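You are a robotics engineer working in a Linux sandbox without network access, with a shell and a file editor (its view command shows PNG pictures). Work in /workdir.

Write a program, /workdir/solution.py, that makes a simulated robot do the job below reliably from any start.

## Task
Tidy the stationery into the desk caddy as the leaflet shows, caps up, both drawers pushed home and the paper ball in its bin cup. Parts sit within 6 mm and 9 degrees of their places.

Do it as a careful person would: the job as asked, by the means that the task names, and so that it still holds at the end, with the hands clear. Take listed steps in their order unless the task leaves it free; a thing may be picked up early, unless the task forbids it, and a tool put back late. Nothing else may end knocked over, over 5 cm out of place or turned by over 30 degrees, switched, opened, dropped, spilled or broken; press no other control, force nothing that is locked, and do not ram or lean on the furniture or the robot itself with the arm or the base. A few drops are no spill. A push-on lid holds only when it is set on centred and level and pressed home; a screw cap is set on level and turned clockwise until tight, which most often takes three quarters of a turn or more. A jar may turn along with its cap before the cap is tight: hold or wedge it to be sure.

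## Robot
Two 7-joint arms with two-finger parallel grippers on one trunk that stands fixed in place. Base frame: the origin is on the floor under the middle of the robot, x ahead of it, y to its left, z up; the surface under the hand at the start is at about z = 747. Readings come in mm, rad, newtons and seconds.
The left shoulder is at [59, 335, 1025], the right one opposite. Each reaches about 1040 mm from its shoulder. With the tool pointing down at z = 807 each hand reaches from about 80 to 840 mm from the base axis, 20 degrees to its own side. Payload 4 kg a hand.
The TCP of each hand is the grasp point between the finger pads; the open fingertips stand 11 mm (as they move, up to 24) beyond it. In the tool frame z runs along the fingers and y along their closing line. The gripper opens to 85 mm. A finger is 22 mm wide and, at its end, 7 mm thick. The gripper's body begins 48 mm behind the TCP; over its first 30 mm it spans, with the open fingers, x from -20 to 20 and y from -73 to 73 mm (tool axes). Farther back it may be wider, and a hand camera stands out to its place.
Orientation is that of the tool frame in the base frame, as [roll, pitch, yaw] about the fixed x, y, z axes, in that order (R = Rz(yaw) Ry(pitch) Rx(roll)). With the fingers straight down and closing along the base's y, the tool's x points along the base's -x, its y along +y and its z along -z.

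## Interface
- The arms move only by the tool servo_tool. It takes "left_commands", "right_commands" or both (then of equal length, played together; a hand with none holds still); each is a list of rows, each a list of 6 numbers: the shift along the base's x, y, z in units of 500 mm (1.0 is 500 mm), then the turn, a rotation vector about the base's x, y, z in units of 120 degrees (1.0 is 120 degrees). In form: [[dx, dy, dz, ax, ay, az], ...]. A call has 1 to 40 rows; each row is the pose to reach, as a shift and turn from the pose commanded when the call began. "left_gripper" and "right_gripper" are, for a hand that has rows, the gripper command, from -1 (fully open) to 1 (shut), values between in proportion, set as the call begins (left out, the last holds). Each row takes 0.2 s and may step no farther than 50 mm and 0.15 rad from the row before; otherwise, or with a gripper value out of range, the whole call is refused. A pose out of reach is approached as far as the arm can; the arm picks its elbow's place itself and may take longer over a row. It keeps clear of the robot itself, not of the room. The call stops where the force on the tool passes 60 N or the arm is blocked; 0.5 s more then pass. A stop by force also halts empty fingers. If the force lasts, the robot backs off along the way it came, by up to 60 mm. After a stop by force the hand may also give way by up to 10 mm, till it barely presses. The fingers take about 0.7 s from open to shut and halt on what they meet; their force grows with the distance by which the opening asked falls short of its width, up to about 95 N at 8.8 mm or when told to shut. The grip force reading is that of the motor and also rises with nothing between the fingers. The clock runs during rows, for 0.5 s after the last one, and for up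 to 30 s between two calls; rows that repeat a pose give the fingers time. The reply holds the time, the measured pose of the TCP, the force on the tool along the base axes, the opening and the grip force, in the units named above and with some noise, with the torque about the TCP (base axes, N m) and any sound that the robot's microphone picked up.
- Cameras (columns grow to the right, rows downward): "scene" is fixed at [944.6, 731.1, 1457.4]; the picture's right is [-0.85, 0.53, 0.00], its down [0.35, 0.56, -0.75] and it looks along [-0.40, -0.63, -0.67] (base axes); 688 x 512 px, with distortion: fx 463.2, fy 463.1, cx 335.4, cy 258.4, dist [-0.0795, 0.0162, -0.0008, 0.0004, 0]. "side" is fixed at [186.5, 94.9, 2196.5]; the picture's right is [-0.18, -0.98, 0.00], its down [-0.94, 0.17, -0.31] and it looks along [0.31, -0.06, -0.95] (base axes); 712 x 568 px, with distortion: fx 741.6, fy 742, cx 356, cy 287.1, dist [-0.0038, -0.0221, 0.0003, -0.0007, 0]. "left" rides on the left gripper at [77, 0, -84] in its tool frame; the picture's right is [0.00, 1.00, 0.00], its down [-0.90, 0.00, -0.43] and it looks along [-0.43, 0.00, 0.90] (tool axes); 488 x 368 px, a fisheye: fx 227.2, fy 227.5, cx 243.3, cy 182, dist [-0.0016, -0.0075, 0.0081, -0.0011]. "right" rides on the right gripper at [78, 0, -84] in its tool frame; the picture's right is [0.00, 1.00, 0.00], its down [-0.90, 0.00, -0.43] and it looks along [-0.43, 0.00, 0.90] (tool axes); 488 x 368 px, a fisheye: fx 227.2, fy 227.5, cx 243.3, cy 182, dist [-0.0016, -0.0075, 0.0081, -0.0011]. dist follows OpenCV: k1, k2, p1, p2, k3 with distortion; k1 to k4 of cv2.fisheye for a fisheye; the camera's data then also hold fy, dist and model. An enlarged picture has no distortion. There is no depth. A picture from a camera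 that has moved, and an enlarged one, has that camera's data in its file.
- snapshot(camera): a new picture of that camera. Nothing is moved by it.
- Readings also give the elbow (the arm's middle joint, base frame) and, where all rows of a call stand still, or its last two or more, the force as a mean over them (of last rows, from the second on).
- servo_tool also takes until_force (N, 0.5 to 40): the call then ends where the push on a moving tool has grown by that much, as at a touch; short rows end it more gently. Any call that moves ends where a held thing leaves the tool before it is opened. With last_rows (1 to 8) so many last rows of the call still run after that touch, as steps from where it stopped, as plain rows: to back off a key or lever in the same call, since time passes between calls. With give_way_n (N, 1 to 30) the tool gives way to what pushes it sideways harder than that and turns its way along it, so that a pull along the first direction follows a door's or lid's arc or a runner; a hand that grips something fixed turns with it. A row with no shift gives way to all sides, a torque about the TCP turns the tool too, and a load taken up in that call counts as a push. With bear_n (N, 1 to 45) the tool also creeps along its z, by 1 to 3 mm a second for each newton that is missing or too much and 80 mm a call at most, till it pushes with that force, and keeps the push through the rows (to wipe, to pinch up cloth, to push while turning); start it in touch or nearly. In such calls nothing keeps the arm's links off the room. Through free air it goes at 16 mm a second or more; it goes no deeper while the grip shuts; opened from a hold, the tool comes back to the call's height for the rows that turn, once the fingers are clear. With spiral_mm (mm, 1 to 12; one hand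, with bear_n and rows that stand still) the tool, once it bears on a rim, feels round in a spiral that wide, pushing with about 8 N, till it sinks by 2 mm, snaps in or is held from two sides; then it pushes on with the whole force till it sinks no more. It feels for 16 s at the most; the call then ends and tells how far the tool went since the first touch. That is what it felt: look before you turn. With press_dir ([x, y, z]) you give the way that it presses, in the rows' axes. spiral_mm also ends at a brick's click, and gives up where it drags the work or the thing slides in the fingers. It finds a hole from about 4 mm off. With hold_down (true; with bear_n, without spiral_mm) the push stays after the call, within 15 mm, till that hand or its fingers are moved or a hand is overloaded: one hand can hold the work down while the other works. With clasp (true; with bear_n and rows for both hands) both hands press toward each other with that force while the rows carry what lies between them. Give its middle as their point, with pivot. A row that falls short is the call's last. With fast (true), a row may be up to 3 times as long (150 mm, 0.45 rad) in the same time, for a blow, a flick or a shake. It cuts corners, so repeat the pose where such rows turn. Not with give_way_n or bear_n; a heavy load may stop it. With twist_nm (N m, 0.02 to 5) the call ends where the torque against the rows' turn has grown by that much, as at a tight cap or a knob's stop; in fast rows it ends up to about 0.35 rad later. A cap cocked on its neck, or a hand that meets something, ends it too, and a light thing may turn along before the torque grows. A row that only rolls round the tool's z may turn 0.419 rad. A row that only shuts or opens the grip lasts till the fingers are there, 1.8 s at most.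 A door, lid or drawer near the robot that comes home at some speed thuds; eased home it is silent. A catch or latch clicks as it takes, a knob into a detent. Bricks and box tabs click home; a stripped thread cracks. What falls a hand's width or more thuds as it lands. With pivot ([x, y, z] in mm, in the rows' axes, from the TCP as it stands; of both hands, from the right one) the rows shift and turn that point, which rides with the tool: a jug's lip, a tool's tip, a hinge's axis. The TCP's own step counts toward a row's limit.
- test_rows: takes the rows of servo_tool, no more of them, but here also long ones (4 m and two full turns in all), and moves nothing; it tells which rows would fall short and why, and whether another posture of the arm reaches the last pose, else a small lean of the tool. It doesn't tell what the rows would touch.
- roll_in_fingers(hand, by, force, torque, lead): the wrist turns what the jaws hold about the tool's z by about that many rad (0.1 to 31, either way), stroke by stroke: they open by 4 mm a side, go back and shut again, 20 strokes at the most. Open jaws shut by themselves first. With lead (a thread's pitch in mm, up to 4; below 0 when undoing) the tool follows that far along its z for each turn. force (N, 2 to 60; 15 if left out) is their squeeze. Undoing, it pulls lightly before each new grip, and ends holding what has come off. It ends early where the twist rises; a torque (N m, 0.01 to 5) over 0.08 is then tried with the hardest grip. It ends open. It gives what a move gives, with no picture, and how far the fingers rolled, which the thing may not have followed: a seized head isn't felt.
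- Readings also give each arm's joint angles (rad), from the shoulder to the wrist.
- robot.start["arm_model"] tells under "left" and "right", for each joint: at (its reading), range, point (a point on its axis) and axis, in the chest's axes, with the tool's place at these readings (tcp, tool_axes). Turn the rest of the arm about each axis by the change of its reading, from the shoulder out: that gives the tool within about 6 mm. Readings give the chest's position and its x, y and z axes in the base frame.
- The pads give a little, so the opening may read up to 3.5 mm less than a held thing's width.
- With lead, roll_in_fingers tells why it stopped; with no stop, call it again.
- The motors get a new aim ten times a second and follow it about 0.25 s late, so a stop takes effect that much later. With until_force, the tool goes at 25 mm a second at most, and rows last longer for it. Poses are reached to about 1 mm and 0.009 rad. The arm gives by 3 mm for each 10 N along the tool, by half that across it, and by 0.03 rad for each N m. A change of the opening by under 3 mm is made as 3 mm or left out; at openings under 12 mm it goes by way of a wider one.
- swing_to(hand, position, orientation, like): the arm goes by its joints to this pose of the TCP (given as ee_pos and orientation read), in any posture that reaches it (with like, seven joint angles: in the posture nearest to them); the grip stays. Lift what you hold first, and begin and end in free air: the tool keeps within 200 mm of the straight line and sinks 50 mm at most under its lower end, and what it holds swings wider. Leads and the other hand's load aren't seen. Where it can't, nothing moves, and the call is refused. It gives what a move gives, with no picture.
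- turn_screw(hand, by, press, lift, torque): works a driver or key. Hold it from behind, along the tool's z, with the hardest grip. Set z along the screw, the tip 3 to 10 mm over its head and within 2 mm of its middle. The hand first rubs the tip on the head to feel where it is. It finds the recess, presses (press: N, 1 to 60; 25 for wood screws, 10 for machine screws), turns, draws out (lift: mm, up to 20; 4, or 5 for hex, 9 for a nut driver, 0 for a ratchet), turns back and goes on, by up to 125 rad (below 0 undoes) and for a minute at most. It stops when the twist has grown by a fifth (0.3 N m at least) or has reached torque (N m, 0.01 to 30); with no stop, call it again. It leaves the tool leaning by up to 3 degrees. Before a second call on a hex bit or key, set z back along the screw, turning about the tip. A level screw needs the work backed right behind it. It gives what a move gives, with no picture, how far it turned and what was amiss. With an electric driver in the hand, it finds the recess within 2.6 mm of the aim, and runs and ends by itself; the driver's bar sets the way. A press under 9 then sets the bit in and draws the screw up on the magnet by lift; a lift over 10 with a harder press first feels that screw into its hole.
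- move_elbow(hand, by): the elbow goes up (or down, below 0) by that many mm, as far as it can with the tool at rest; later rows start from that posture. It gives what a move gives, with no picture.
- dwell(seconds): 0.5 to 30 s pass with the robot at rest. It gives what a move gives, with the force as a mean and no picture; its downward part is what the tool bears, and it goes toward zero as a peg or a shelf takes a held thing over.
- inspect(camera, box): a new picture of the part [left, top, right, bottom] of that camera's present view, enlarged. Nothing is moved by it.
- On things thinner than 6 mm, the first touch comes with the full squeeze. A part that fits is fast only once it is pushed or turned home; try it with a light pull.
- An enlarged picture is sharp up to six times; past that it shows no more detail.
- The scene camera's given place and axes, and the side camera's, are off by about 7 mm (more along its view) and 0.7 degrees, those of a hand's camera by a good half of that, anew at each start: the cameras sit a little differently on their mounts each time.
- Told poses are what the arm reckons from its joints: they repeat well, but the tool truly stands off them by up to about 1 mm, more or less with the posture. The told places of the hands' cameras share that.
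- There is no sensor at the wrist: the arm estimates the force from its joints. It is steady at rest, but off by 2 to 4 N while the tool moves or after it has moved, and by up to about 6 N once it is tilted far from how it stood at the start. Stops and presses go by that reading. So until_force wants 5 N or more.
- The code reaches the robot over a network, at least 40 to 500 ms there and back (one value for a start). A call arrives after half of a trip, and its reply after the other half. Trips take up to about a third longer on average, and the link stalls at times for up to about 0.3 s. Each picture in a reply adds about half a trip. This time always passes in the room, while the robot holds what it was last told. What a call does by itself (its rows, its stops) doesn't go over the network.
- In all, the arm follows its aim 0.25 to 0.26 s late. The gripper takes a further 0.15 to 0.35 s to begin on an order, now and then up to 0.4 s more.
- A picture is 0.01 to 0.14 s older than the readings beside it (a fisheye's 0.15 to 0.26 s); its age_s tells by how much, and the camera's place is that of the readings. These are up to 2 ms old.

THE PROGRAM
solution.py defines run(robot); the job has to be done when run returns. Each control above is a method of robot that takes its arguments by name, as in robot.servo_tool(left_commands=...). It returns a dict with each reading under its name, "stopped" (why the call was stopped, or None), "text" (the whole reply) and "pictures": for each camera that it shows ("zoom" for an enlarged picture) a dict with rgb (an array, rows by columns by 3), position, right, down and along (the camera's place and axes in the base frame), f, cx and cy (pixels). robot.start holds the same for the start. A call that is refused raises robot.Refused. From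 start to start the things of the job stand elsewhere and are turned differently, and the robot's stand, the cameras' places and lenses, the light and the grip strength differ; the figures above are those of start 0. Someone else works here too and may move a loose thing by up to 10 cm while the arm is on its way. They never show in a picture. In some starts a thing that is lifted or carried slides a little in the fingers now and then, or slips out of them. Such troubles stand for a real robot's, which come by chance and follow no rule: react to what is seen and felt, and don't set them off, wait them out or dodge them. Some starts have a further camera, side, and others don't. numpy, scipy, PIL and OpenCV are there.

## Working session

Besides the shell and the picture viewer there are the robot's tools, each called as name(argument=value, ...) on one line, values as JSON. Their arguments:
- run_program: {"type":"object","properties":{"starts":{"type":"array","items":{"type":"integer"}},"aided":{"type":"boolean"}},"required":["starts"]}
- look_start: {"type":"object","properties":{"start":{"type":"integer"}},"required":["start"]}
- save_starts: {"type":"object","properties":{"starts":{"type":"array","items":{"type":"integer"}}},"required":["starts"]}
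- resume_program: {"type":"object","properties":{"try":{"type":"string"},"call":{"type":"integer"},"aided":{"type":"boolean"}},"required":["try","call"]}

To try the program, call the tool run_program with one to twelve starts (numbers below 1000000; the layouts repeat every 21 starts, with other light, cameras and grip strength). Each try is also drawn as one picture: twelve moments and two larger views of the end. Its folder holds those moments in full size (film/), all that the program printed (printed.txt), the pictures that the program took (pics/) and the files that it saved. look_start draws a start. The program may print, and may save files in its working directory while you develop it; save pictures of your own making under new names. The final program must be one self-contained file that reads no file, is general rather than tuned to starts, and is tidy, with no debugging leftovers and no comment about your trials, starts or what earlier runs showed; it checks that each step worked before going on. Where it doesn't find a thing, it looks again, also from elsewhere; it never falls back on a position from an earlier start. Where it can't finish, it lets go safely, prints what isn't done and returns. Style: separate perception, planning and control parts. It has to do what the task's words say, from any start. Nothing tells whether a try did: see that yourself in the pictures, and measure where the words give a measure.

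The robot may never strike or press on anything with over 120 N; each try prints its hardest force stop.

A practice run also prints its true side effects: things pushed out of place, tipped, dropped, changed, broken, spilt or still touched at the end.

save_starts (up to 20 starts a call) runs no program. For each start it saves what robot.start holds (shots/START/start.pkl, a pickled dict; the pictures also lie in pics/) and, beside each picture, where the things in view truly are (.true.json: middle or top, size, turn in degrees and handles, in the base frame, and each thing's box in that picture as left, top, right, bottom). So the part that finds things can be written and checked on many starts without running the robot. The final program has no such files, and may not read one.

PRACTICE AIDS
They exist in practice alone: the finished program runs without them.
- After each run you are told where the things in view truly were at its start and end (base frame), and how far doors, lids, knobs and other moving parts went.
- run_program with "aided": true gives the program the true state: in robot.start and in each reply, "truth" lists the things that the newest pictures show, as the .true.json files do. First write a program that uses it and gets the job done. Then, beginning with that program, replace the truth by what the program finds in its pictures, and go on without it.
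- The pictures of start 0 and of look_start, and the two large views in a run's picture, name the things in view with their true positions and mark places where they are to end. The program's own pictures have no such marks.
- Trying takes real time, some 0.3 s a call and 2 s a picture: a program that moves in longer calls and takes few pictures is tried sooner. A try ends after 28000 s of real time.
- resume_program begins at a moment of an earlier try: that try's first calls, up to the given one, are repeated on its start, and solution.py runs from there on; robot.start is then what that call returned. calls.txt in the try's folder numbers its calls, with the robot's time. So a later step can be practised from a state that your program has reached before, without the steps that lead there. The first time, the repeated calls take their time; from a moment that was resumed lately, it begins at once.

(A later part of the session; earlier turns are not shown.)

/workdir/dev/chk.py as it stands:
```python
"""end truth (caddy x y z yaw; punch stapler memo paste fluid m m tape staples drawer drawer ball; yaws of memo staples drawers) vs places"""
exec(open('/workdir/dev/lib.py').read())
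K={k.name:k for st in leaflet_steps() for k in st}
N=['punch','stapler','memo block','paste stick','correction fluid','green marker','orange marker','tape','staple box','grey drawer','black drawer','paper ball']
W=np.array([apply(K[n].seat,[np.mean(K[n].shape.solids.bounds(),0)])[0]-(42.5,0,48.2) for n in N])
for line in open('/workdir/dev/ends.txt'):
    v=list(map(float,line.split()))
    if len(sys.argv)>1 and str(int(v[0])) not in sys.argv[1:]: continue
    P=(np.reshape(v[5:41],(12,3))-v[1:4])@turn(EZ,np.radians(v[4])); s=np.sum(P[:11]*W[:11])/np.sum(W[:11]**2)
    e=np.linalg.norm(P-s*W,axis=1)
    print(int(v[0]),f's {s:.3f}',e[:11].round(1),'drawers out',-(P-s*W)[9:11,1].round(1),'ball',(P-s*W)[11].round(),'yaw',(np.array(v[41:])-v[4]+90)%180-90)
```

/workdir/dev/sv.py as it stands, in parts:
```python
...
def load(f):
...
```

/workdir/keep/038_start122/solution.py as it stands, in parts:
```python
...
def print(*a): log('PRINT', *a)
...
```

View /workdir/my/a.png

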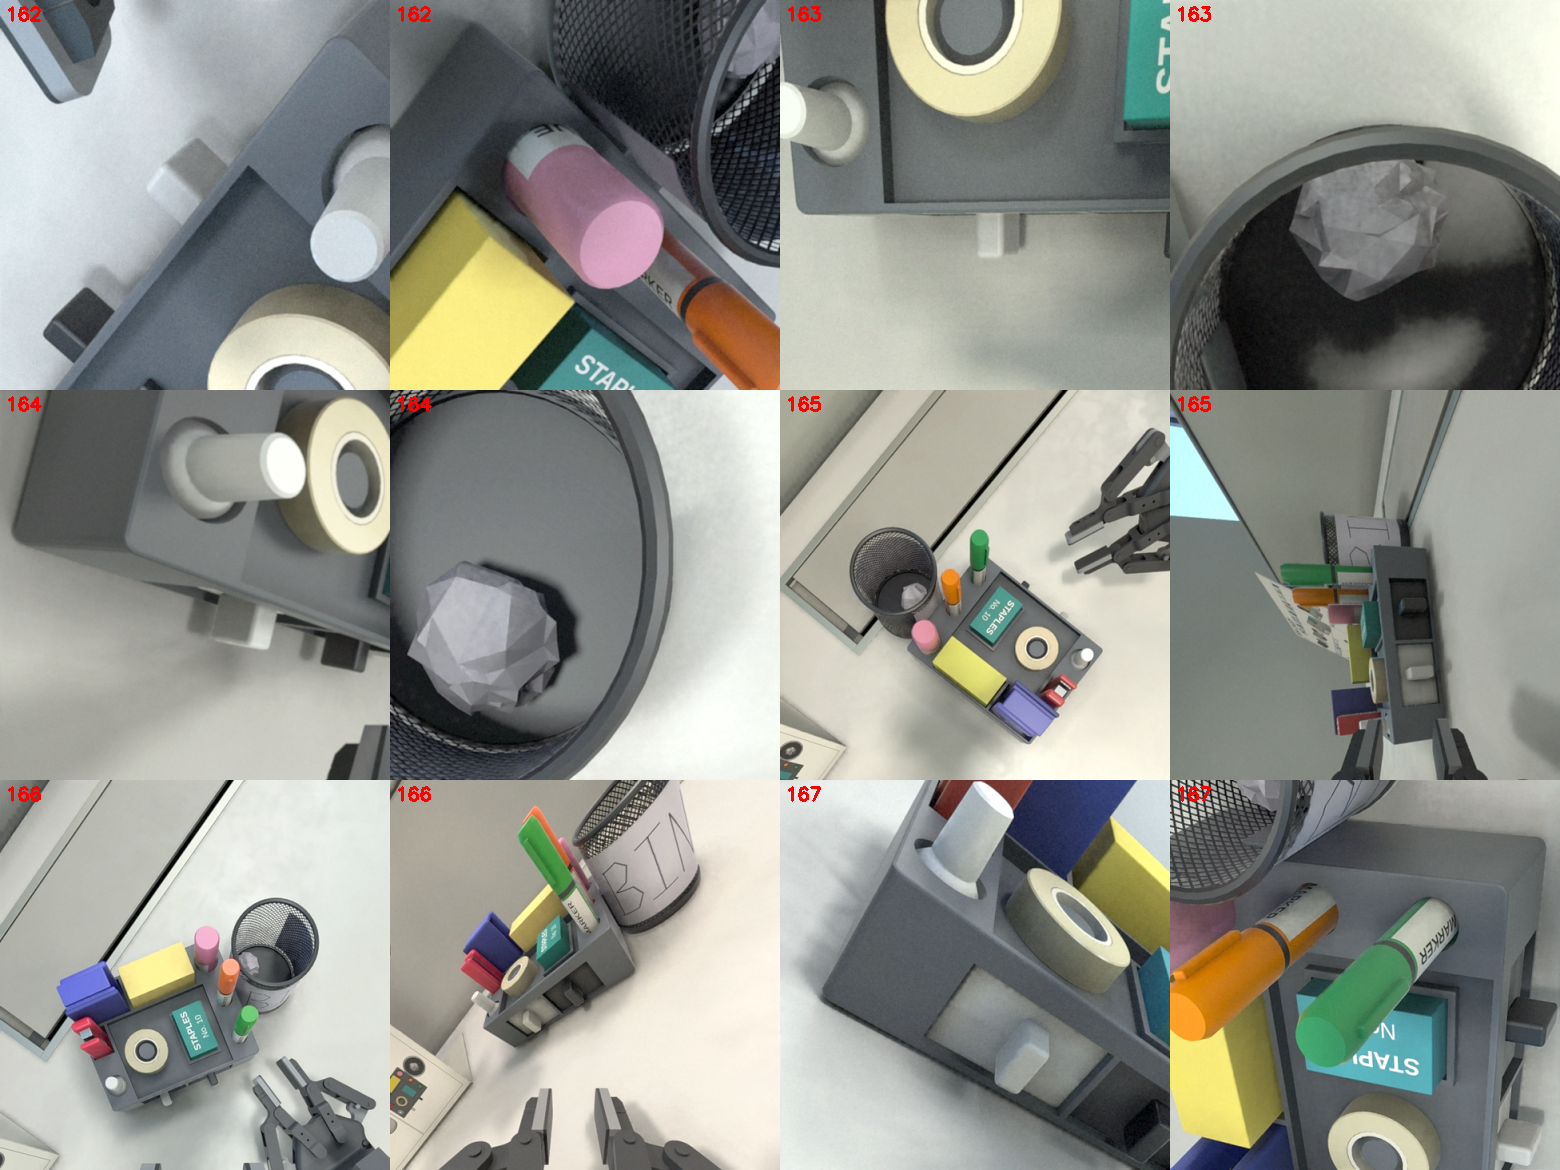

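run_program(starts=[168,169,170,171,172])

```text
start 168: the program ran to its end; ended at 1547 s after 1066 calls; force stops 0; side effects: none; picture: runs/042_start168/film.png
truly, at the start (base frame, mm): desk caddy middle [715.0, -39.0, 794.0], turned -82.0 degrees; pocket punch middle [471.0, 182.0, 764.0], turned -16.0 degrees; pocket stapler middle [440.0, 316.0, 761.0], turned 23.0 degrees; memo block middle [831.0, 6.0, 782.0], turned -30.0 degrees; paste stick middle [737.0, -209.0, 793.0], turned -130.0 degrees; correction fluid middle [587.0, 103.0, 782.0], turned -170.0 degrees; board marker middle [554.0, -330.0, 756.0], turned -68.0 degrees; board marker middle [591.0, -395.0, 756.0], turned 109.0 degrees; sticky tape middle [514.0, 67.0, 755.0], turned 173.0 degrees; staple box middle [640.0, 423.0, 757.0], turned -152.0 degrees; clip drawer middle [684.0, 238.0, 764.0], turned 42.0 degrees; clip drawer middle [519.0, -55.0, 764.0], turned -141.0 degrees; paper ball middle [671.0, -244.0, 763.0], turned -83.0 degrees
truly, at the end (base frame, mm): desk caddy middle [716.0, -38.0, 794.0], turned -82.0 degrees; pocket punch middle [748.0, 62.0, 801.0], turned 142.0 degrees; pocket stapler middle [709.0, 73.0, 798.0], turned 142.0 degrees; memo block middle [757.0, -6.0, 788.0], turned -82.0 degrees; paste stick middle [764.0, -59.0, 798.0], turned -80.0 degrees; correction fluid middle [660.0, 67.0, 788.0], turned -82.0 degrees; board marker middle [676.0, -75.0, 814.0], turned -71.0 degrees; board marker middle [719.0, -68.0, 814.0], turned -146.0 degrees; sticky tape middle [686.0, 25.0, 797.0], turned 83.0 degrees; staple box middle [694.0, -29.0, 799.0], turned 97.0 degrees; clip drawer middle [679.0, 27.0, 769.0], turned -82.0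 degrees; clip drawer middle [687.0, -31.0, 769.0], turned -83.0 degrees; paper ball middle [736.0, -103.0, 767.0], turned -90.0 degrees
truly, parts that move: end desk cable flap turns from 0 (shut) to 95 (open) degrees: 9.4 at the start, 9.4 to 9.4 on the way, 9.4 at the end
All parts are in the caddy.

start 169: the program ran to its end; ended at 1985 s after 1211 calls; force stops 0; side effects: none; picture: runs/042_start169/film.png
truly, at the start (base frame, mm): desk caddy middle [663.0, -71.0, 806.0], turned -89.0 degrees; pocket punch middle [674.0, 167.0, 774.0], turned 106.0 degrees; pocket stapler middle [562.0, 412.0, 771.0], turned -72.0 degrees; memo block middle [726.0, -389.0, 794.0], turned -2.0 degrees; paste stick middle [470.0, -203.0, 805.0], turned -156.0 degrees; correction fluid middle [577.0, 237.0, 793.0], turned 6.0 degrees; board marker middle [626.0, -331.0, 766.0], turned -93.0 degrees; board marker middle [607.0, -429.0, 766.0], turned 90.0 degrees; sticky tape middle [547.0, 122.0, 764.0], turned 3.0 degrees; staple box middle [751.0, 308.0, 766.0], turned 38.0 degrees; clip drawer middle [400.0, 43.0, 774.0], turned -179.0 degrees; clip drawer middle [793.0, -86.0, 774.0], turned 1.0 degrees; paper ball middle [559.0, -262.0, 773.0], turned -76.0 degrees; desk caddy leaflet middle [914.0, 254.0, 890.0], turned -92.0 degrees
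truly, at the end (base frame, mm): desk caddy middle [663.0, -71.0, 806.0], turned -89.0 degrees; pocket punch middle [708.0, 32.0, 814.0], turned 162.0 degrees; pocket stapler middle [668.0, 49.0, 811.0], turned 162.0 degrees; memo block middle [710.0, -41.0, 800.0], turned 91.0 degrees; paste stick middle [711.0, -100.0, 811.0], turned 141.0 degrees; correction fluid middle [616.0, 47.0, 799.0], turned 108.0 degrees; board marker middle [617.0, -105.0, 827.0], turned -77.0 degrees; board marker middle [664.0, -102.0, 827.0], turned 110.0 degrees; sticky tape middle [639.0, 0.0, 810.0], turned 23.0 degrees; staple box middle [641.0, -58.0, 812.0], turned -88.0 degrees; clip drawer middle [631.0, 2.0, 780.0], turned -88.0 degrees; clip drawer middle [633.0, -58.0, 780.0], turned -89.0 degrees; paper ball middle [687.0, -141.0, 776.0], turned -6.0 degrees
truly, parts that move: end desk cable flap turns from 0 (shut) to 95 (open) degrees: -0 at the start, -0 to -0 on the way, -0 at the end
Setback: the fingers didn't close on the tape as they should
Setback: the paste stick slipped out of the fingers
Setback: the paper ball slipped out of the fingers
Setback: the orange marker slipped out of the fingers
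All parts are in the caddy.

start 170: the program ran to its end; ended at 1721 s after 1192 calls; force stops 0; side effects: none; picture: runs/042_start170/film.png
truly, at the start (base frame, mm): desk caddy middle [753.0, -181.0, 795.0], turned -103.0 degrees; pocket punch middle [628.0, 209.0, 764.0], turned -156.0 degrees; pocket stapler middle [584.0, 365.0, 761.0], turned 3.0 degrees; memo block middle [716.0, -446.0, 783.0], turned 165.0 degrees; paste stick middle [672.0, -510.0, 794.0], turned 72.0 degrees; correction fluid middle [643.0, -81.0, 783.0], turned 139.0 degrees; board marker middle [480.0, -284.0, 756.0], turned -121.0 degrees; board marker middle [458.0, -448.0, 756.0], turned 67.0 degrees; sticky tape middle [821.0, 99.0, 754.0], turned 161.0 degrees; staple box middle [778.0, 325.0, 756.0], turned 155.0 degrees; clip drawer middle [513.0, 71.0, 764.0], turned -11.0 degrees; clip drawer middle [478.0, -146.0, 764.0], turned -89.0 degrees; paper ball middle [653.0, -360.0, 763.0], turned -135.0 degrees
truly, at the end (base frame, mm): desk caddy middle [753.0, -181.0, 795.0], turned -102.0 degrees; pocket punch middle [821.0, -94.0, 803.0], turned 148.0 degrees; pocket stapler middle [787.0, -71.0, 800.0], turned 148.0 degrees; memo block middle [805.0, -165.0, 789.0], turned -103.0 degrees; paste stick middle [792.0, -222.0, 800.0], turned 158.0 degrees; correction fluid middle [735.0, -57.0, 789.0], turned 170.0 degrees; board marker middle [700.0, -202.0, 817.0], turned -91.0 degrees; board marker middle [745.0, -212.0, 817.0], turned -152.0 degrees; sticky tape middle [747.0, -108.0, 799.0], turned 159.0 degrees; staple box middle [735.0, -165.0, 801.0], turned 78.0 degrees; clip drawer middle [740.0, -104.0, 770.0], turned -102.0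 degrees; clip drawer middle [727.0, -162.0, 770.0], turned -102.0 degrees; paper ball middle [764.0, -271.0, 769.0], turned -132.0 degrees
truly, parts that move: end desk cable flap turns from 0 (shut) to 95 (open) degrees: 11.8 at the start, 11.8 to 11.8 on the way, 11.8 at the end
Setback: the staple box isn't where it was
Setback: the tape slipped out of the fingers
Setback: the punch slipped out of the fingers
Setback: the memo block slipped out of the fingers
All parts are in the caddy.

start 171: the program ran to its end; ended at 1376 s after 977 calls; force stops 0; side effects: none; picture: runs/042_start171/film.png
truly, at the start (base frame, mm): desk caddy middle [705.0, -52.0, 791.0], turned -98.0 degrees; pocket punch middle [717.0, 239.0, 759.0], turned 12.0 degrees; pocket stapler middle [646.0, 425.0, 756.0], turned 158.0 degrees; memo block middle [717.0, -343.0, 779.0], turned -114.0 degrees; paste stick middle [762.0, -264.0, 790.0], turned 64.0 degrees; correction fluid middle [872.0, -24.0, 778.0], turned -55.0 degrees; board marker middle [560.0, -331.0, 751.0], turned -95.0 degrees; board marker middle [621.0, -423.0, 751.0], turned 68.0 degrees; sticky tape middle [598.0, 153.0, 749.0], turned 65.0 degrees; staple box middle [526.0, 417.0, 751.0], turned 10.0 degrees; clip drawer middle [517.0, 17.0, 759.0], turned -19.0 degrees; clip drawer middle [530.0, -143.0, 759.0], turned -106.0 degrees; paper ball middle [521.0, -237.0, 758.0], turned -131.0 degrees
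truly, at the end (base frame, mm): desk caddy middle [705.0, -52.0, 791.0], turned -98.0 degrees; pocket punch middle [767.0, 41.0, 798.0], turned 131.0 degrees; pocket stapler middle [731.0, 65.0, 795.0], turned 131.0 degrees; memo block middle [757.0, -30.0, 785.0], turned -98.0 degrees; paste stick middle [749.0, -88.0, 795.0], turned 109.0 degrees; correction fluid middle [679.0, 72.0, 784.0], turned -48.0 degrees; board marker middle [654.0, -77.0, 812.0], turned -87.0 degrees; board marker middle [699.0, -83.0, 812.0], turned -132.0 degrees; sticky tape middle [694.0, 22.0, 794.0], turned 9.0 degrees; staple box middle [686.0, -36.0, 796.0], turned -98.0 degrees; clip drawer middle [686.0, 25.0, 765.0], turned -97.0 degrees; clip drawer middle [677.0, -36.0, 765.0], turned -99.0 degrees; paper ball middle [711.0, -125.0, 763.0], turned 149.0 degrees
truly, parts that move: end desk cable flap turns from 0 (shut) to 95 (open) degrees: 9.5 at the start, 9.5 to 9.5 on the way, 9.5 at the end
All parts are in the caddy.

start 172: the program ran to its end; ended at 1739 s after 1093 calls; force stops 0; side effects: none; picture: runs/042_start172/film.png
truly, at the start (base frame, mm): desk caddy middle [705.0, -232.0, 798.0], turned -105.0 degrees; pocket punch middle [513.0, -242.0, 767.0], turned 30.0 degrees; pocket stapler middle [663.0, 41.0, 764.0], turned -154.0 degrees; memo block middle [662.0, -542.0, 786.0], turned 80.0 degrees; paste stick middle [549.0, -406.0, 796.0], turned -88.0 degrees; correction fluid middle [751.0, -418.0, 785.0], turned -14.0 degrees; board marker middle [467.0, -485.0, 759.0], turned -104.0 degrees; board marker middle [581.0, -606.0, 759.0], turned 72.0 degrees; sticky tape middle [837.0, 145.0, 757.0], turned -1.0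 degrees; staple box middle [768.0, 59.0, 759.0], turned 111.0 degrees; clip drawer middle [569.0, -136.0, 767.0], turned 87.0 degrees; clip drawer middle [488.0, -377.0, 767.0], turned 172.0 degrees; paper ball middle [637.0, -416.0, 766.0], turned -78.0 degrees
truly, at the end (base frame, mm): desk caddy middle [716.0, -156.0, 798.0], turned -106.0 degrees; pocket punch middle [787.0, -75.0, 805.0], turned 160.0 degrees; pocket stapler middle [756.0, -48.0, 802.0], turned 160.0 degrees; memo block middle [768.0, -142.0, 792.0], turned -106.0 degrees; paste stick middle [754.0, -196.0, 802.0], turned 28.0 degrees; correction fluid middle [706.0, -34.0, 791.0], turned 4.0 degrees; board marker middle [665.0, -174.0, 818.0], turned -156.0 degrees; board marker middle [707.0, -186.0, 818.0], turned -155.0 degrees; sticky tape middle [715.0, -84.0, 801.0], turned -53.0 degrees; staple box middle [699.0, -138.0, 803.0], turned 75.0 degrees; clip drawer middle [707.0, -80.0, 772.0], turned -105.0 degrees; clip drawer middle [692.0, -137.0, 772.0], turned -106.0 degrees; paper ball middle [724.0, -263.0, 770.0], turned -59.0 degrees
truly, parts that move: end desk cable flap turns from 0 (shut) to 95 (open) degrees: -0 at the start, -0 to -0 on the way, -0 at the end
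All parts are in the caddy.
```

```bash
cd /workdir && cmp solution.py keep/final_041.py && cmp solution.py runs/040_start162/solution.py && grep -q '^168' dev/ends.txt || cat >> dev/ends.txt <<'EOF'
168 716 -38 794 -82 748 62 801 709 73 798 757 -6 788 764 -59 798 660 67 788 676 -75 814 719 -68 814 686 25 797 694 -29 799 679 27 769 687 -31 769 736 -103 767 -82 97 -82 -83
169 663 -71 806 -89 708 32 814 668 49 811 710 -41 800 711 -100 811 616 47 799 617 -105 827 664 -102 827 639 0 810 641 -58 812 631 2 780 633 -58 780 687 -141 776 91 -88 -88 -89
170 753 -181 795 -102 821 -94 803 787 -71 800 805 -165 789 792 -222 800 735 -57 789 700 -202 817 745 -212 817 747 -108 799 735 -165 801 740 -104 770 727 -162 770 764 -271 769 -103 78 -102 -102
171 705 -52 791 -98 767 41 798 731 65 795 757 -30 785 749 -88 795 679 72 784 654 -77 812 699 -83 812 694 22 794 686 -36 796 686 25 765 677 -36 765 711 -125 763 -98 -98 -97 -99
172 716 -156 798 -106 787 -75 805 756 -48 802 768 -142 792 754 -196 802 706 -34 791 665 -174 818 707 -186 818 715 -84 801 699 -138 803 707 -80 772 692 -137 772 724 -263 770 -106 75 -105 -106
EOF
OMP_NUM_THREADS=1 python3 dev/chk.py 168 169 170 171 172; cat runs/042_start168/pics/$(ls runs/042_start168/pics | grep json | tail -1) | head -c 600; echo; cat > dev/ends3.py <<'EOF'
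"""for each run: of the last pictures, the one that best shows the whole caddy from above"""
import sys,glob,cv2,json,numpy as np,os
C={int(l.split()[0]):np.array(l.split()[1:4],float) for l in open('/workdir/dev/ends.txt')}; ims=[]
for d in sorted(sum((glob.glob('/workdir/runs/'+p) for p in sys.argv[1:]),[])):
    n=int(d.split('start')[-1]); P=sorted(glob.glob(d+'/pics/*.png'),key=lambda p:int(os.path.basename(p).split('_')[0]))[-26:]
    if not P: print('no pics',d); continue
    def cost(p):
        j=json.load(open(p[:-4]+'.json')); e=np.array(j['position'])-C[n]; r=np.linalg.norm(e)
        return abs(r-430)/100+2*(1-e[2]/r)+(r*400/j['f']<230)*5
    im=cv2.imread(min(P,key=cost)).astype(np.float32); im=(255*(im/np.percentile(im,99.5)).clip(0,1)**0.7).astype(np.uint8); im=cv2.resize(im,(440,440),interpolation=cv2.INTER_AREA)
    cv2.putText(im,str(n),(5,20),0,.6,(0,0,255),2); ims.append(im)
while len(ims)%4: ims.append(0*ims[0])
cv2.imwrite('/workdir/my/a.png',np.vstack([np.hstack(ims[i:i+4]) for i in range(0,len(ims),4)]))
EOF
python3 dev/ends3.py '04[012]_*'
```

```text
168 s 0.958 [0.7 0.8 1.  0.8 0.6 2.8 1.2 1.2 0.5 0.9 1.5] drawers out [-0.1  0. ] ball [-19.  -8.   0.] yaw [ 0. -1.  0. -1.]
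169 s 1.025 [1.7 2.  0.9 1.  1.  1.9 1.4 1.5 0.7 1.2 0.5] drawers out [1.1 0.1] ball [-22.   3.  -1.] yaw [0. 1. 1. 0.]
170 s 1.005 [1.1 2.8 1.8 3.4 0.9 3.3 1.6 0.8 1.2 0.5 0.6] drawers out [-0.3  0.3] ball [-5. 10.  2.] yaw [-1.  0.  0.  0.]
171 s 1.023 [1.2 1.  0.4 1.1 1.  2.1 1.8 0.5 0.6 0.3 1.2] drawers out [-0.   0.4] ball [-21.  -4.   1.] yaw [ 0.  0.  1. -1.]
172 s 0.986 [1.  0.6 0.5 1.3 1.  1.2 1.  0.5 0.6 1.7 1.5] drawers out [ 1.1 -0.2] ball [12. 18. -0.] yaw [0. 1. 1. 0.]
{"position": [794.1, 212.1, 968.1], "right": [-0.0725, -0.2505, 0.9654], "down": [-0.8255, 0.5583, 0.0829], "along": [-0.5598, -0.7909, -0.2473], "f": 335.0, "cx": 489.7, "cy": 369.7, "age_s": 0.205}
```

View /workdir/my/a.png

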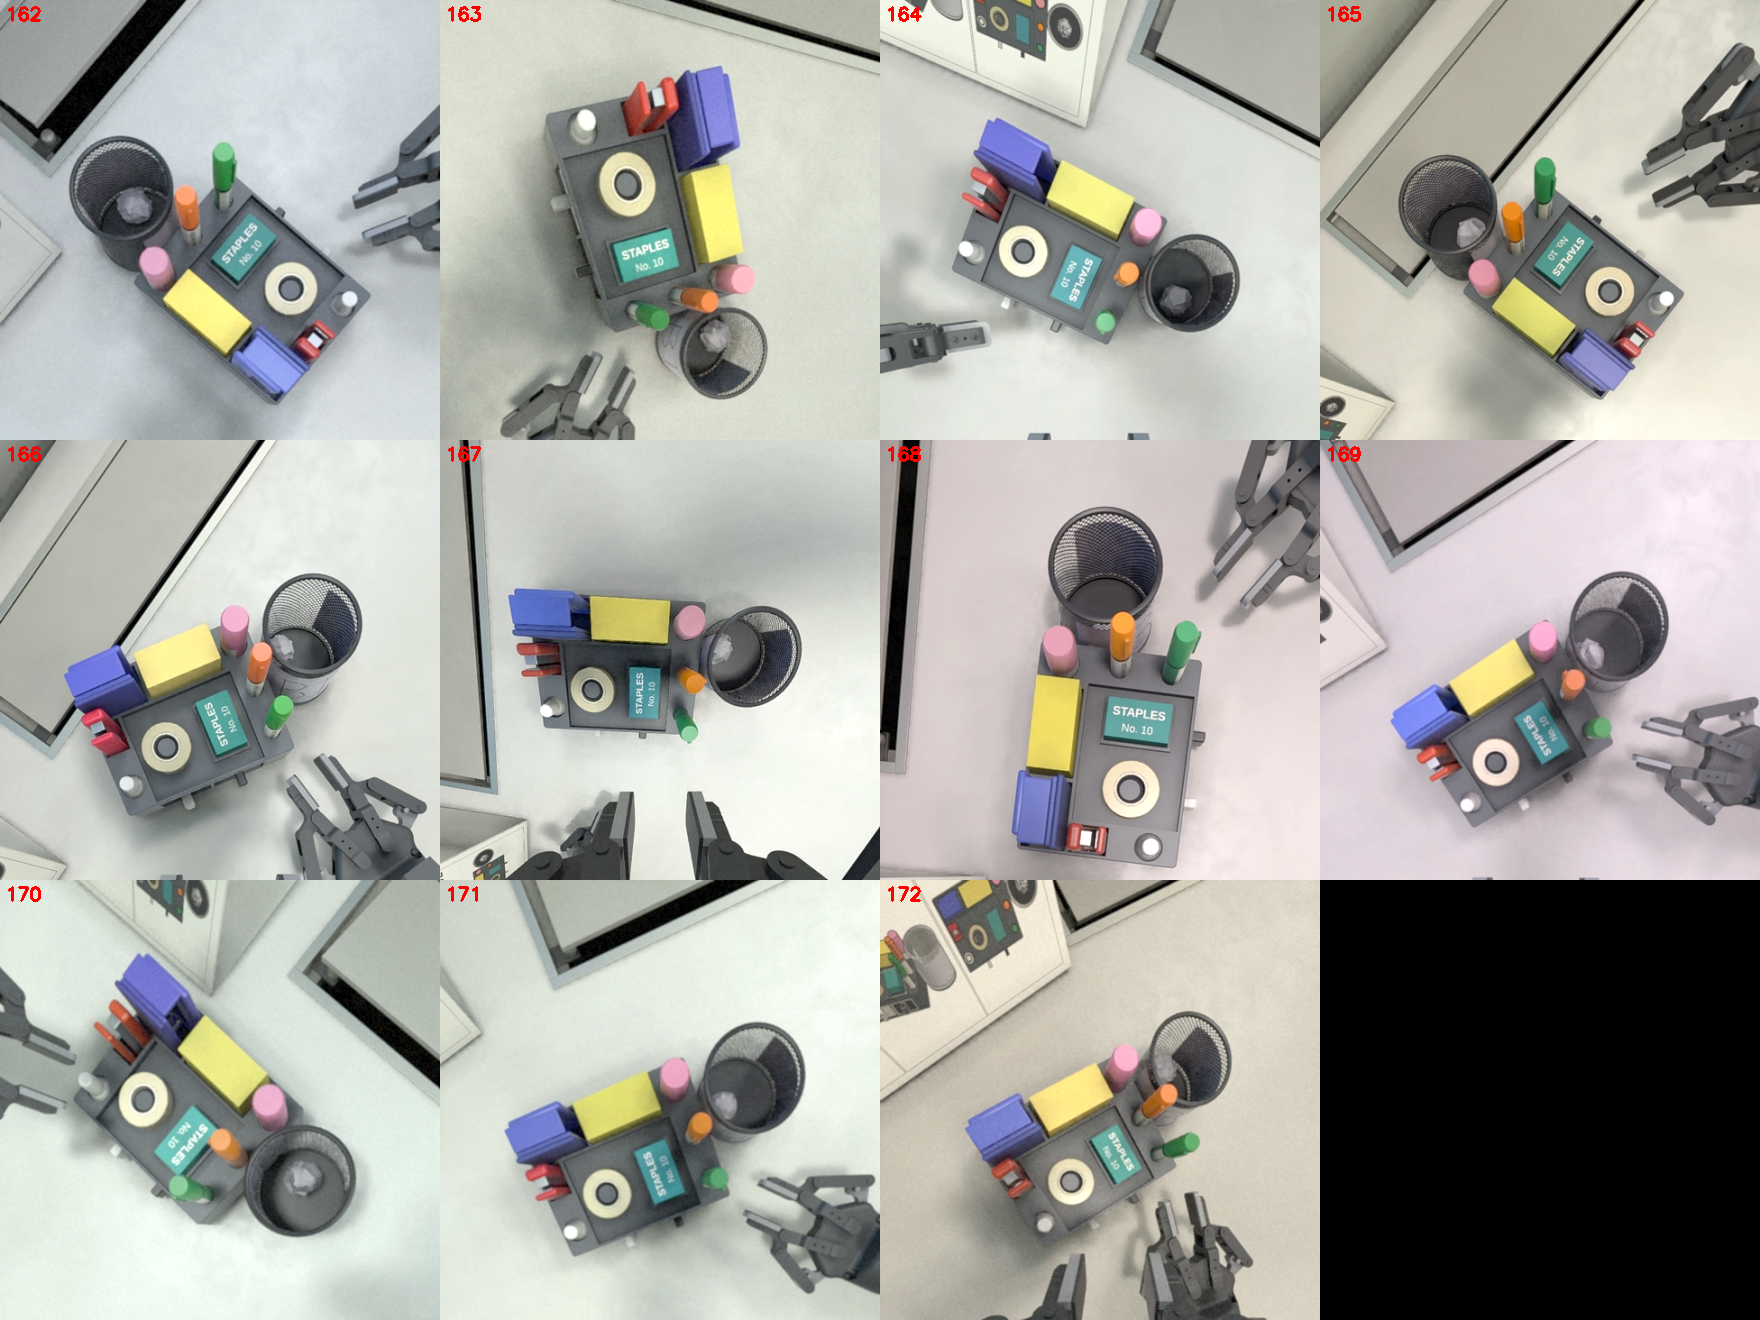

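run_program(starts=[173,174,175,176,177])

```text
start 173: the program ran to its end; ended at 2297 s after 1426 calls; force stops 0; side effects: none; picture: runs/043_start173/film.png
truly, at the start (base frame, mm): desk caddy middle [717.0, -254.0, 803.0], turned 7.0 degrees; pocket punch middle [532.0, 214.0, 771.0], turned 115.0 degrees; pocket stapler middle [768.0, 295.0, 768.0], turned -160.0 degrees; memo block middle [776.0, -593.0, 791.0], turned -44.0 degrees; paste stick middle [707.0, -399.0, 801.0], turned -91.0 degrees; correction fluid middle [798.0, -40.0, 790.0], turned 67.0 degrees; board marker middle [454.0, -406.0, 763.0], turned -121.0 degrees; board marker middle [527.0, -570.0, 763.0], turned 79.0 degrees; sticky tape middle [621.0, 82.0, 761.0], turned 14.0 degrees; staple box middle [667.0, 159.0, 763.0], turned -158.0 degrees; clip drawer middle [678.0, -59.0, 771.0], turned 48.0 degrees; clip drawer middle [522.0, -57.0, 771.0], turned -11.0 degrees; paper ball middle [655.0, -394.0, 770.0], turned -103.0 degrees
truly, at the end (base frame, mm): desk caddy middle [716.0, -252.0, 803.0], turned 6.0 degrees; pocket punch middle [611.0, -216.0, 810.0], turned -105.0 degrees; pocket stapler middle [598.0, -256.0, 807.0], turned 88.0 degrees; memo block middle [683.0, -208.0, 796.0], turned 7.0 degrees; paste stick middle [740.0, -201.0, 807.0], turned -87.0 degrees; correction fluid middle [604.0, -308.0, 796.0], turned -22.0 degrees; board marker middle [752.0, -292.0, 824.0], turned -87.0 degrees; board marker middle [747.0, -248.0, 824.0], turned -87.0 degrees; sticky tape middle [648.0, -280.0, 806.0], turned -19.0 degrees; staple box middle [706.0, -274.0, 808.0], turned -174.0 degrees; clip drawer middle [647.0, -289.0, 777.0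], turned 6.0 degrees; clip drawer middle [707.0, -282.0, 777.0], turned 6.0 degrees; paper ball middle [787.0, -223.0, 774.0], turned -84.0 degrees
truly, parts that move: end desk cable flap turns from 0 (shut) to 95 (open) degrees: -0 at the start, -0 to -0 on the way, -0 at the end
Setback: the black drawer slipped out of the fingers
Setback: the tape isn't where it was
Setback: the tape slipped out of the fingers
Setback: the correction fluid slipped out of the fingers
Setback: the stapler slipped out of the fingers
All parts are in the caddy.

start 174: the program ran to its end; ended at 1526 s after 1093 calls; force stops 0; side effects: none; picture: runs/043_start174/film.png
truly, at the start (base frame, mm): desk caddy middle [694.0, -152.0, 805.0], turned 93.0 degrees; pocket punch middle [458.0, 88.0, 775.0], turned -175.0 degrees; pocket stapler middle [681.0, 190.0, 773.0], turned 96.0 degrees; memo block middle [757.0, -419.0, 794.0], turned -46.0 degrees; paste stick middle [814.0, -138.0, 804.0], turned -130.0 degrees; correction fluid middle [567.0, 280.0, 793.0], turned 125.0 degrees; board marker middle [481.0, -338.0, 768.0], turned -121.0 degrees; board marker middle [630.0, -482.0, 768.0], turned 79.0 degrees; sticky tape middle [724.0, 54.0, 766.0], turned 28.0 degrees; staple box middle [586.0, 409.0, 768.0], turned -5.0 degrees; clip drawer middle [619.0, 47.0, 775.0], turned 100.0 degrees; clip drawer middle [552.0, -85.0, 775.0], turned -152.0 degrees; paper ball middle [578.0, -209.0, 774.0], turned -101.0 degrees
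truly, at the end (base frame, mm): desk caddy middle [692.0, -154.0, 805.0], turned 91.0 degrees; pocket punch middle [648.0, -251.0, 812.0], turned -33.0 degrees; pocket stapler middle [685.0, -268.0, 810.0], turned -33.0 degrees; memo block middle [647.0, -181.0, 799.0], turned 91.0 degrees; paste stick middle [647.0, -127.0, 810.0], turned -39.0 degrees; correction fluid middle [734.0, -265.0, 799.0], turned 133.0 degrees; board marker middle [734.0, -124.0, 826.0], turned -48.0 degrees; board marker middle [691.0, -124.0, 826.0], turned -33.0 degrees; sticky tape middle [713.0, -221.0, 809.0], turned 95.0 degrees; staple box middle [712.0, -166.0, 811.0], turned -89.0 degrees; clip drawer middle [721.0, -222.0, 781.0], turned 91.0 degrees; clip drawer middle [720.0, -165.0, 781.0], turned 91.0 degrees; paper ball middle [675.0, -48.0, 778.0], turned -157.0 degrees
truly, parts that move: end desk cable flap turns from 0 (shut) to 95 (open) degrees: -0 at the start, -0 to -0 on the way, -0 at the end
Setback: the stapler slipped out of the fingers
All parts are in the caddy.

start 175: the program ran to its end; ended at 1739 s after 1136 calls; force stops 0; side effects: none; picture: runs/043_start175/film.png
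truly, at the start (base frame, mm): desk caddy middle [655.0, -27.0, 790.0], turned -84.0 degrees; pocket punch middle [590.0, 467.0, 759.0], turned 127.0 degrees; pocket stapler middle [430.0, 311.0, 757.0], turned -146.0 degrees; memo block middle [689.0, -228.0, 778.0], turned 117.0 degrees; paste stick middle [777.0, -392.0, 788.0], turned 116.0 degrees; correction fluid middle [817.0, -21.0, 778.0], turned -6.0 degrees; board marker middle [552.0, -306.0, 752.0], turned -102.0 degrees; board marker middle [595.0, -377.0, 752.0], turned 100.0 degrees; sticky tape middle [722.0, 198.0, 750.0], turned -37.0 degrees; staple box middle [652.0, 317.0, 752.0], turned 159.0 degrees; clip drawer middle [607.0, 176.0, 759.0], turned -84.0 degrees; clip drawer middle [481.0, -116.0, 759.0], turned -142.0 degrees; paper ball middle [506.0, -218.0, 758.0], turned -82.0 degrees; desk caddy leaflet middle [900.0, 274.0, 870.0], turned -83.0 degrees
truly, at the end (base frame, mm): desk caddy middle [655.0, -27.0, 790.0], turned -84.0 degrees; pocket punch middle [690.0, 74.0, 797.0], turned 138.0 degrees; pocket stapler middle [652.0, 87.0, 794.0], turned 138.0 degrees; memo block middle [698.0, 5.0, 784.0], turned -84.0 degrees; paste stick middle [703.0, -49.0, 794.0], turned -180.0 degrees; correction fluid middle [601.0, 82.0, 783.0], turned 77.0 degrees; board marker middle [614.0, -62.0, 810.0], turned -73.0 degrees; board marker middle [657.0, -56.0, 810.0], turned -133.0 degrees; sticky tape middle [628.0, 39.0, 793.0], turned -61.0 degrees; staple box middle [633.0, -17.0, 795.0], turned 95.0 degrees; clip drawer middle [619.0, 40.0, 765.0], turned -83.0 degrees; clip drawer middle [626.0, -18.0, 765.0], turned -83.0 degrees; paper ball middle [666.0, -103.0, 762.0],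 turned -100.0 degrees
truly, parts that move: end desk cable flap turns from 0 (shut) to 95 (open) degrees: -0 at the start, -0 to -0 on the way, -0 at the end
Setback: the grey drawer isn't where it was
Setback: the grey drawer slipped out of the fingers
Setback: the black drawer slipped out of the fingers
All parts are in the caddy.

start 176: the program ran to its end; ended at 1717 s after 1077 calls; force stops 0; side effects: none; picture: runs/043_start176/film.png
truly, at the start (base frame, mm): desk caddy middle [651.0, 31.0, 795.0], turned 17.0 degrees; pocket punch middle [744.0, 348.0, 763.0], turned 93.0 degrees; pocket stapler middle [676.0, 241.0, 760.0], turned 109.0 degrees; memo block middle [465.0, -140.0, 783.0], turned 132.0 degrees; paste stick middle [680.0, -119.0, 794.0], turned -22.0 degrees; correction fluid middle [788.0, 179.0, 782.0], turned -76.0 degrees; board marker middle [591.0, -207.0, 754.0], turned -89.0 degrees; board marker middle [617.0, -298.0, 754.0], turned 96.0 degrees; sticky tape middle [680.0, 477.0, 753.0], turned 134.0 degrees; staple box middle [482.0, 378.0, 755.0], turned 38.0 degrees; clip drawer middle [567.0, 226.0, 762.0], turned -156.0 degrees; clip drawer middle [810.0, -156.0, 762.0], turned -64.0 degrees; paper ball middle [585.0, -133.0, 761.0], turned -77.0 degrees
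truly, at the end (base frame, mm): desk caddy middle [651.0, 31.0, 795.0], turned 17.0 degrees; pocket punch middle [538.0, 47.0, 802.0], turned -77.0 degrees; pocket stapler middle [534.0, 4.0, 799.0], turned -77.0 degrees; memo block middle [610.0, 70.0, 789.0], turned -163.0 degrees; paste stick middle [665.0, 85.0, 799.0], turned 146.0 degrees; correction fluid middle [549.0, -47.0, 788.0], turned -62.0 degrees; board marker middle [696.0, -3.0, 816.0], turned -77.0 degrees; board marker middle [681.0, 39.0, 816.0], turned -77.0 degrees; sticky tape middle [588.0, -11.0, 798.0], turned 104.0 degrees; staple box middle [645.0, 6.0, 800.0], turned -163.0 degrees; clip drawer middle [589.0, -20.0, 768.0], turned 17.0 degrees; clip drawer middle [648.0, -1.0, 768.0], turned 17.0 degrees; paper ball middle [744.0, 58.0, 765.0], turned -99.0 degrees
truly, parts that move: end desk cable flap turns from 0 (shut) to 95 (open) degrees: -0 at the start, -0 to -0 on the way, -0 at the end
Setback: the fingers met something at the staple box
All parts are in the caddy.

start 177: the program ran to its end; ended at 1903 s after 1076 calls; force stops 0; side effects: none; picture: runs/043_start177/film.png
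truly, at the start (base frame, mm): desk caddy middle [625.0, -93.0, 799.0], turned 16.0 degrees; pocket punch middle [680.0, 227.0, 767.0], turned -4.0 degrees; pocket stapler middle [457.0, 324.0, 764.0], turned -140.0 degrees; memo block middle [878.0, -177.0, 787.0], turned -43.0 degrees; paste stick middle [773.0, -252.0, 798.0], turned 44.0 degrees; correction fluid middle [733.0, 93.0, 786.0], turned -1.0 degrees; board marker middle [686.0, -340.0, 759.0], turned -96.0 degrees; board marker middle [653.0, -443.0, 759.0], turned 115.0 degrees; sticky tape middle [676.0, 359.0, 757.0], turned 88.0 degrees; staple box middle [433.0, 198.0, 759.0], turned -53.0 degrees; clip drawer middle [622.0, 74.0, 767.0], turned -62.0 degrees; clip drawer middle [883.0, -477.0, 767.0], turned -51.0 degrees; paper ball middle [571.0, -272.0, 766.0], turned -90.0 degrees
truly, at the end (base frame, mm): desk caddy middle [625.0, -93.0, 799.0], turned 16.0 degrees; pocket punch middle [515.0, -74.0, 807.0], turned -94.0 degrees; pocket stapler middle [508.0, -116.0, 804.0], turned -94.0 degrees; memo block middle [585.0, -54.0, 793.0], turned 16.0 degrees; paste stick middle [641.0, -37.0, 804.0], turned 71.0 degrees; correction fluid middle [523.0, -168.0, 792.0], turned -38.0 degrees; board marker middle [668.0, -128.0, 820.0], turned -64.0 degrees; board marker middle [656.0, -85.0, 820.0], turned -108.0 degrees; sticky tape middle [562.0, -133.0, 803.0], turned 78.0 degrees; staple box middle [619.0, -117.0, 805.0], turned 15.0 degrees; clip drawer middle [562.0, -142.0, 773.0], turned 16.0 degrees; clip drawer middle [622.0, -125.0, 773.0], turned 16.0 degrees; paper ball middle [697.0, -41.0, 770.0], turned -92.0 degrees
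truly, parts that move: end desk cable flap turns from 0 (shut) to 95 (open) degrees: -0 at the start, -0 to -0 on the way, -0 at the end
All parts are in the caddy.
```

View /workdir/runs/042_start172/film.png

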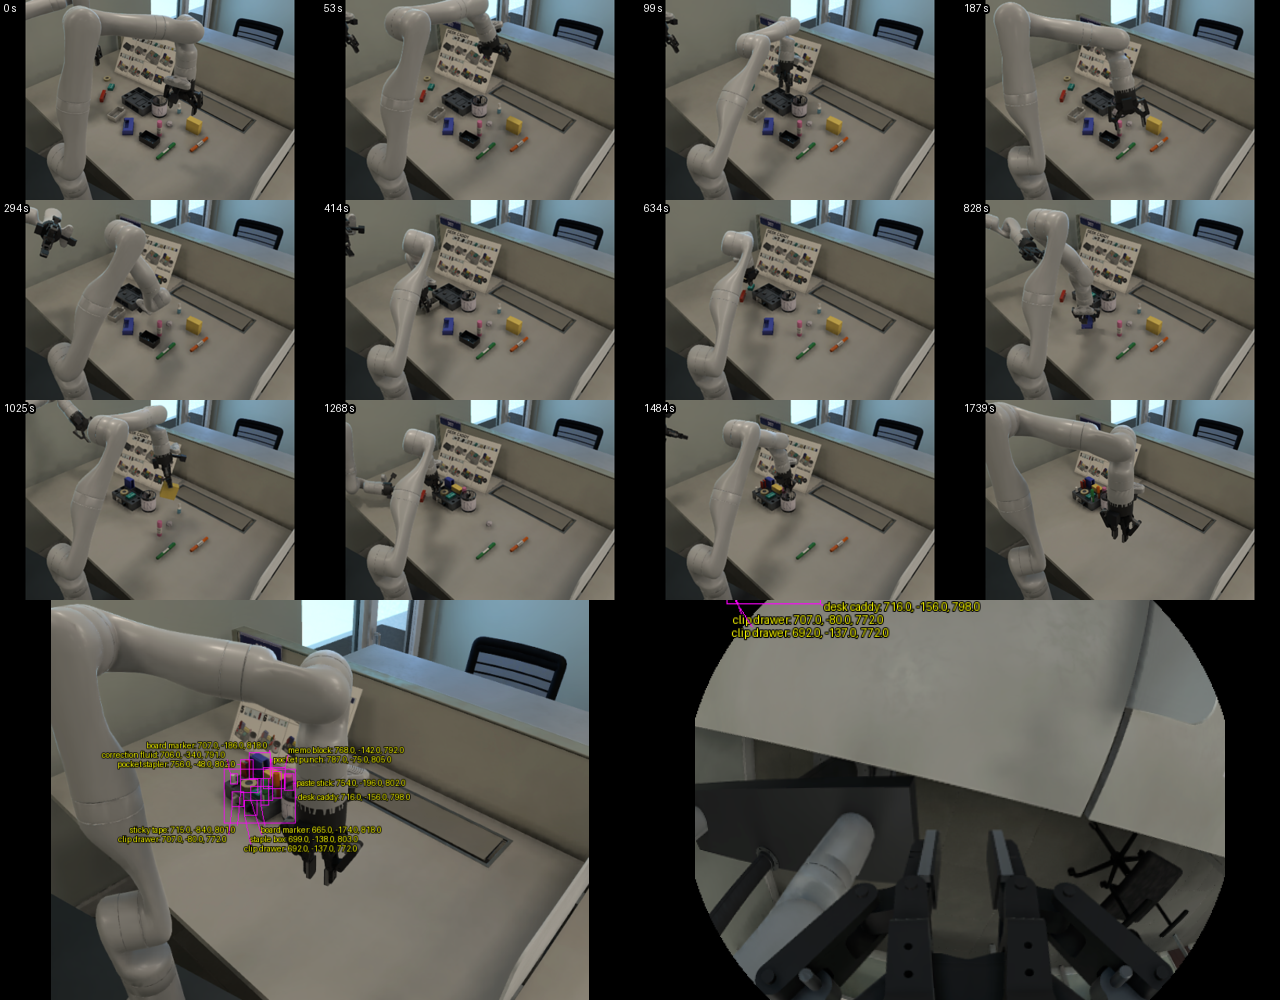

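```bash
cd /workdir && cat >> dev/ends.txt <<'EOF'
173 716 -252 803 6 611 -216 810 598 -256 807 683 -208 796 740 -201 807 604 -308 796 752 -292 824 747 -248 824 648 -280 806 706 -274 808 647 -289 777 707 -282 777 787 -223 774 7 -174 6 6
174 692 -154 805 91 648 -251 812 685 -268 810 647 -181 799 647 -127 810 734 -265 799 734 -124 826 691 -124 826 713 -221 809 712 -166 811 721 -222 781 720 -165 781 675 -48 778 91 -89 91 91
175 655 -27 790 -84 690 74 797 652 87 794 698 5 784 703 -49 794 601 82 783 614 -62 810 657 -56 810 628 39 793 633 -17 795 619 40 765 626 -18 765 666 -103 762 -84 95 -83 -83
176 651 31 795 17 538 47 802 534 4 799 610 70 789 665 85 799 549 -47 788 696 -3 816 681 39 816 588 -11 798 645 6 800 589 -20 768 648 -1 768 744 58 765 -163 -163 17 17
177 625 -93 799 16 515 -74 807 508 -116 804 585 -54 793 641 -37 804 523 -168 792 668 -128 820 656 -85 820 562 -133 803 619 -117 805 562 -142 773 622 -125 773 697 -41 770 16 15 16 16
EOF
OMP_NUM_THREADS=1 python3 dev/chk.py 173 174 175 176 177; sed -i 's/(440,440)/(600,600)/; s/%4/%3/; s/i+4/i+3/; s/len(ims),4/len(ims),3/' dev/ends3.py; python3 dev/ends3.py '043_*'
```

```text
173 s 1.008 [1.4 1.  1.2 1.2 0.7 0.9 0.9 0.7 0.8 0.8 1. ] drawers out [ 0.4 -0.3] ball [-17.   2.  -1.] yaw [1. 0. 0. 0.]
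174 s 0.963 [1.  1.9 0.9 1.  1.5 1.2 0.8 0.9 1.  1.1 0.9] drawers out [-0. -0.] ball [20. -3.  0.] yaw [0. 0. 0. 0.]
175 s 0.976 [0.9 0.7 0.4 1.3 0.8 1.6 2.  0.6 0.4 0.7 0.7] drawers out [ 0.6 -0.3] ball [-11. -16.  -0.] yaw [ 0. -1.  1.  1.]
176 s 1.032 [1.6 1.1 1.3 1.5 0.5 1.1 2.  0.5 0.6 1.3 1.3] drawers out [ 0.8 -0.1] ball [  4. -21.  -1.] yaw [0. 0. 0. 0.]
177 s 1.022 [0.8 1.2 1.  2.1 0.3 0.9 1.1 0.7 0.9 0.4 1.4] drawers out [0.2 0.4] ball [-8. 10. -0.] yaw [ 0. -1.  0.  0.]
```

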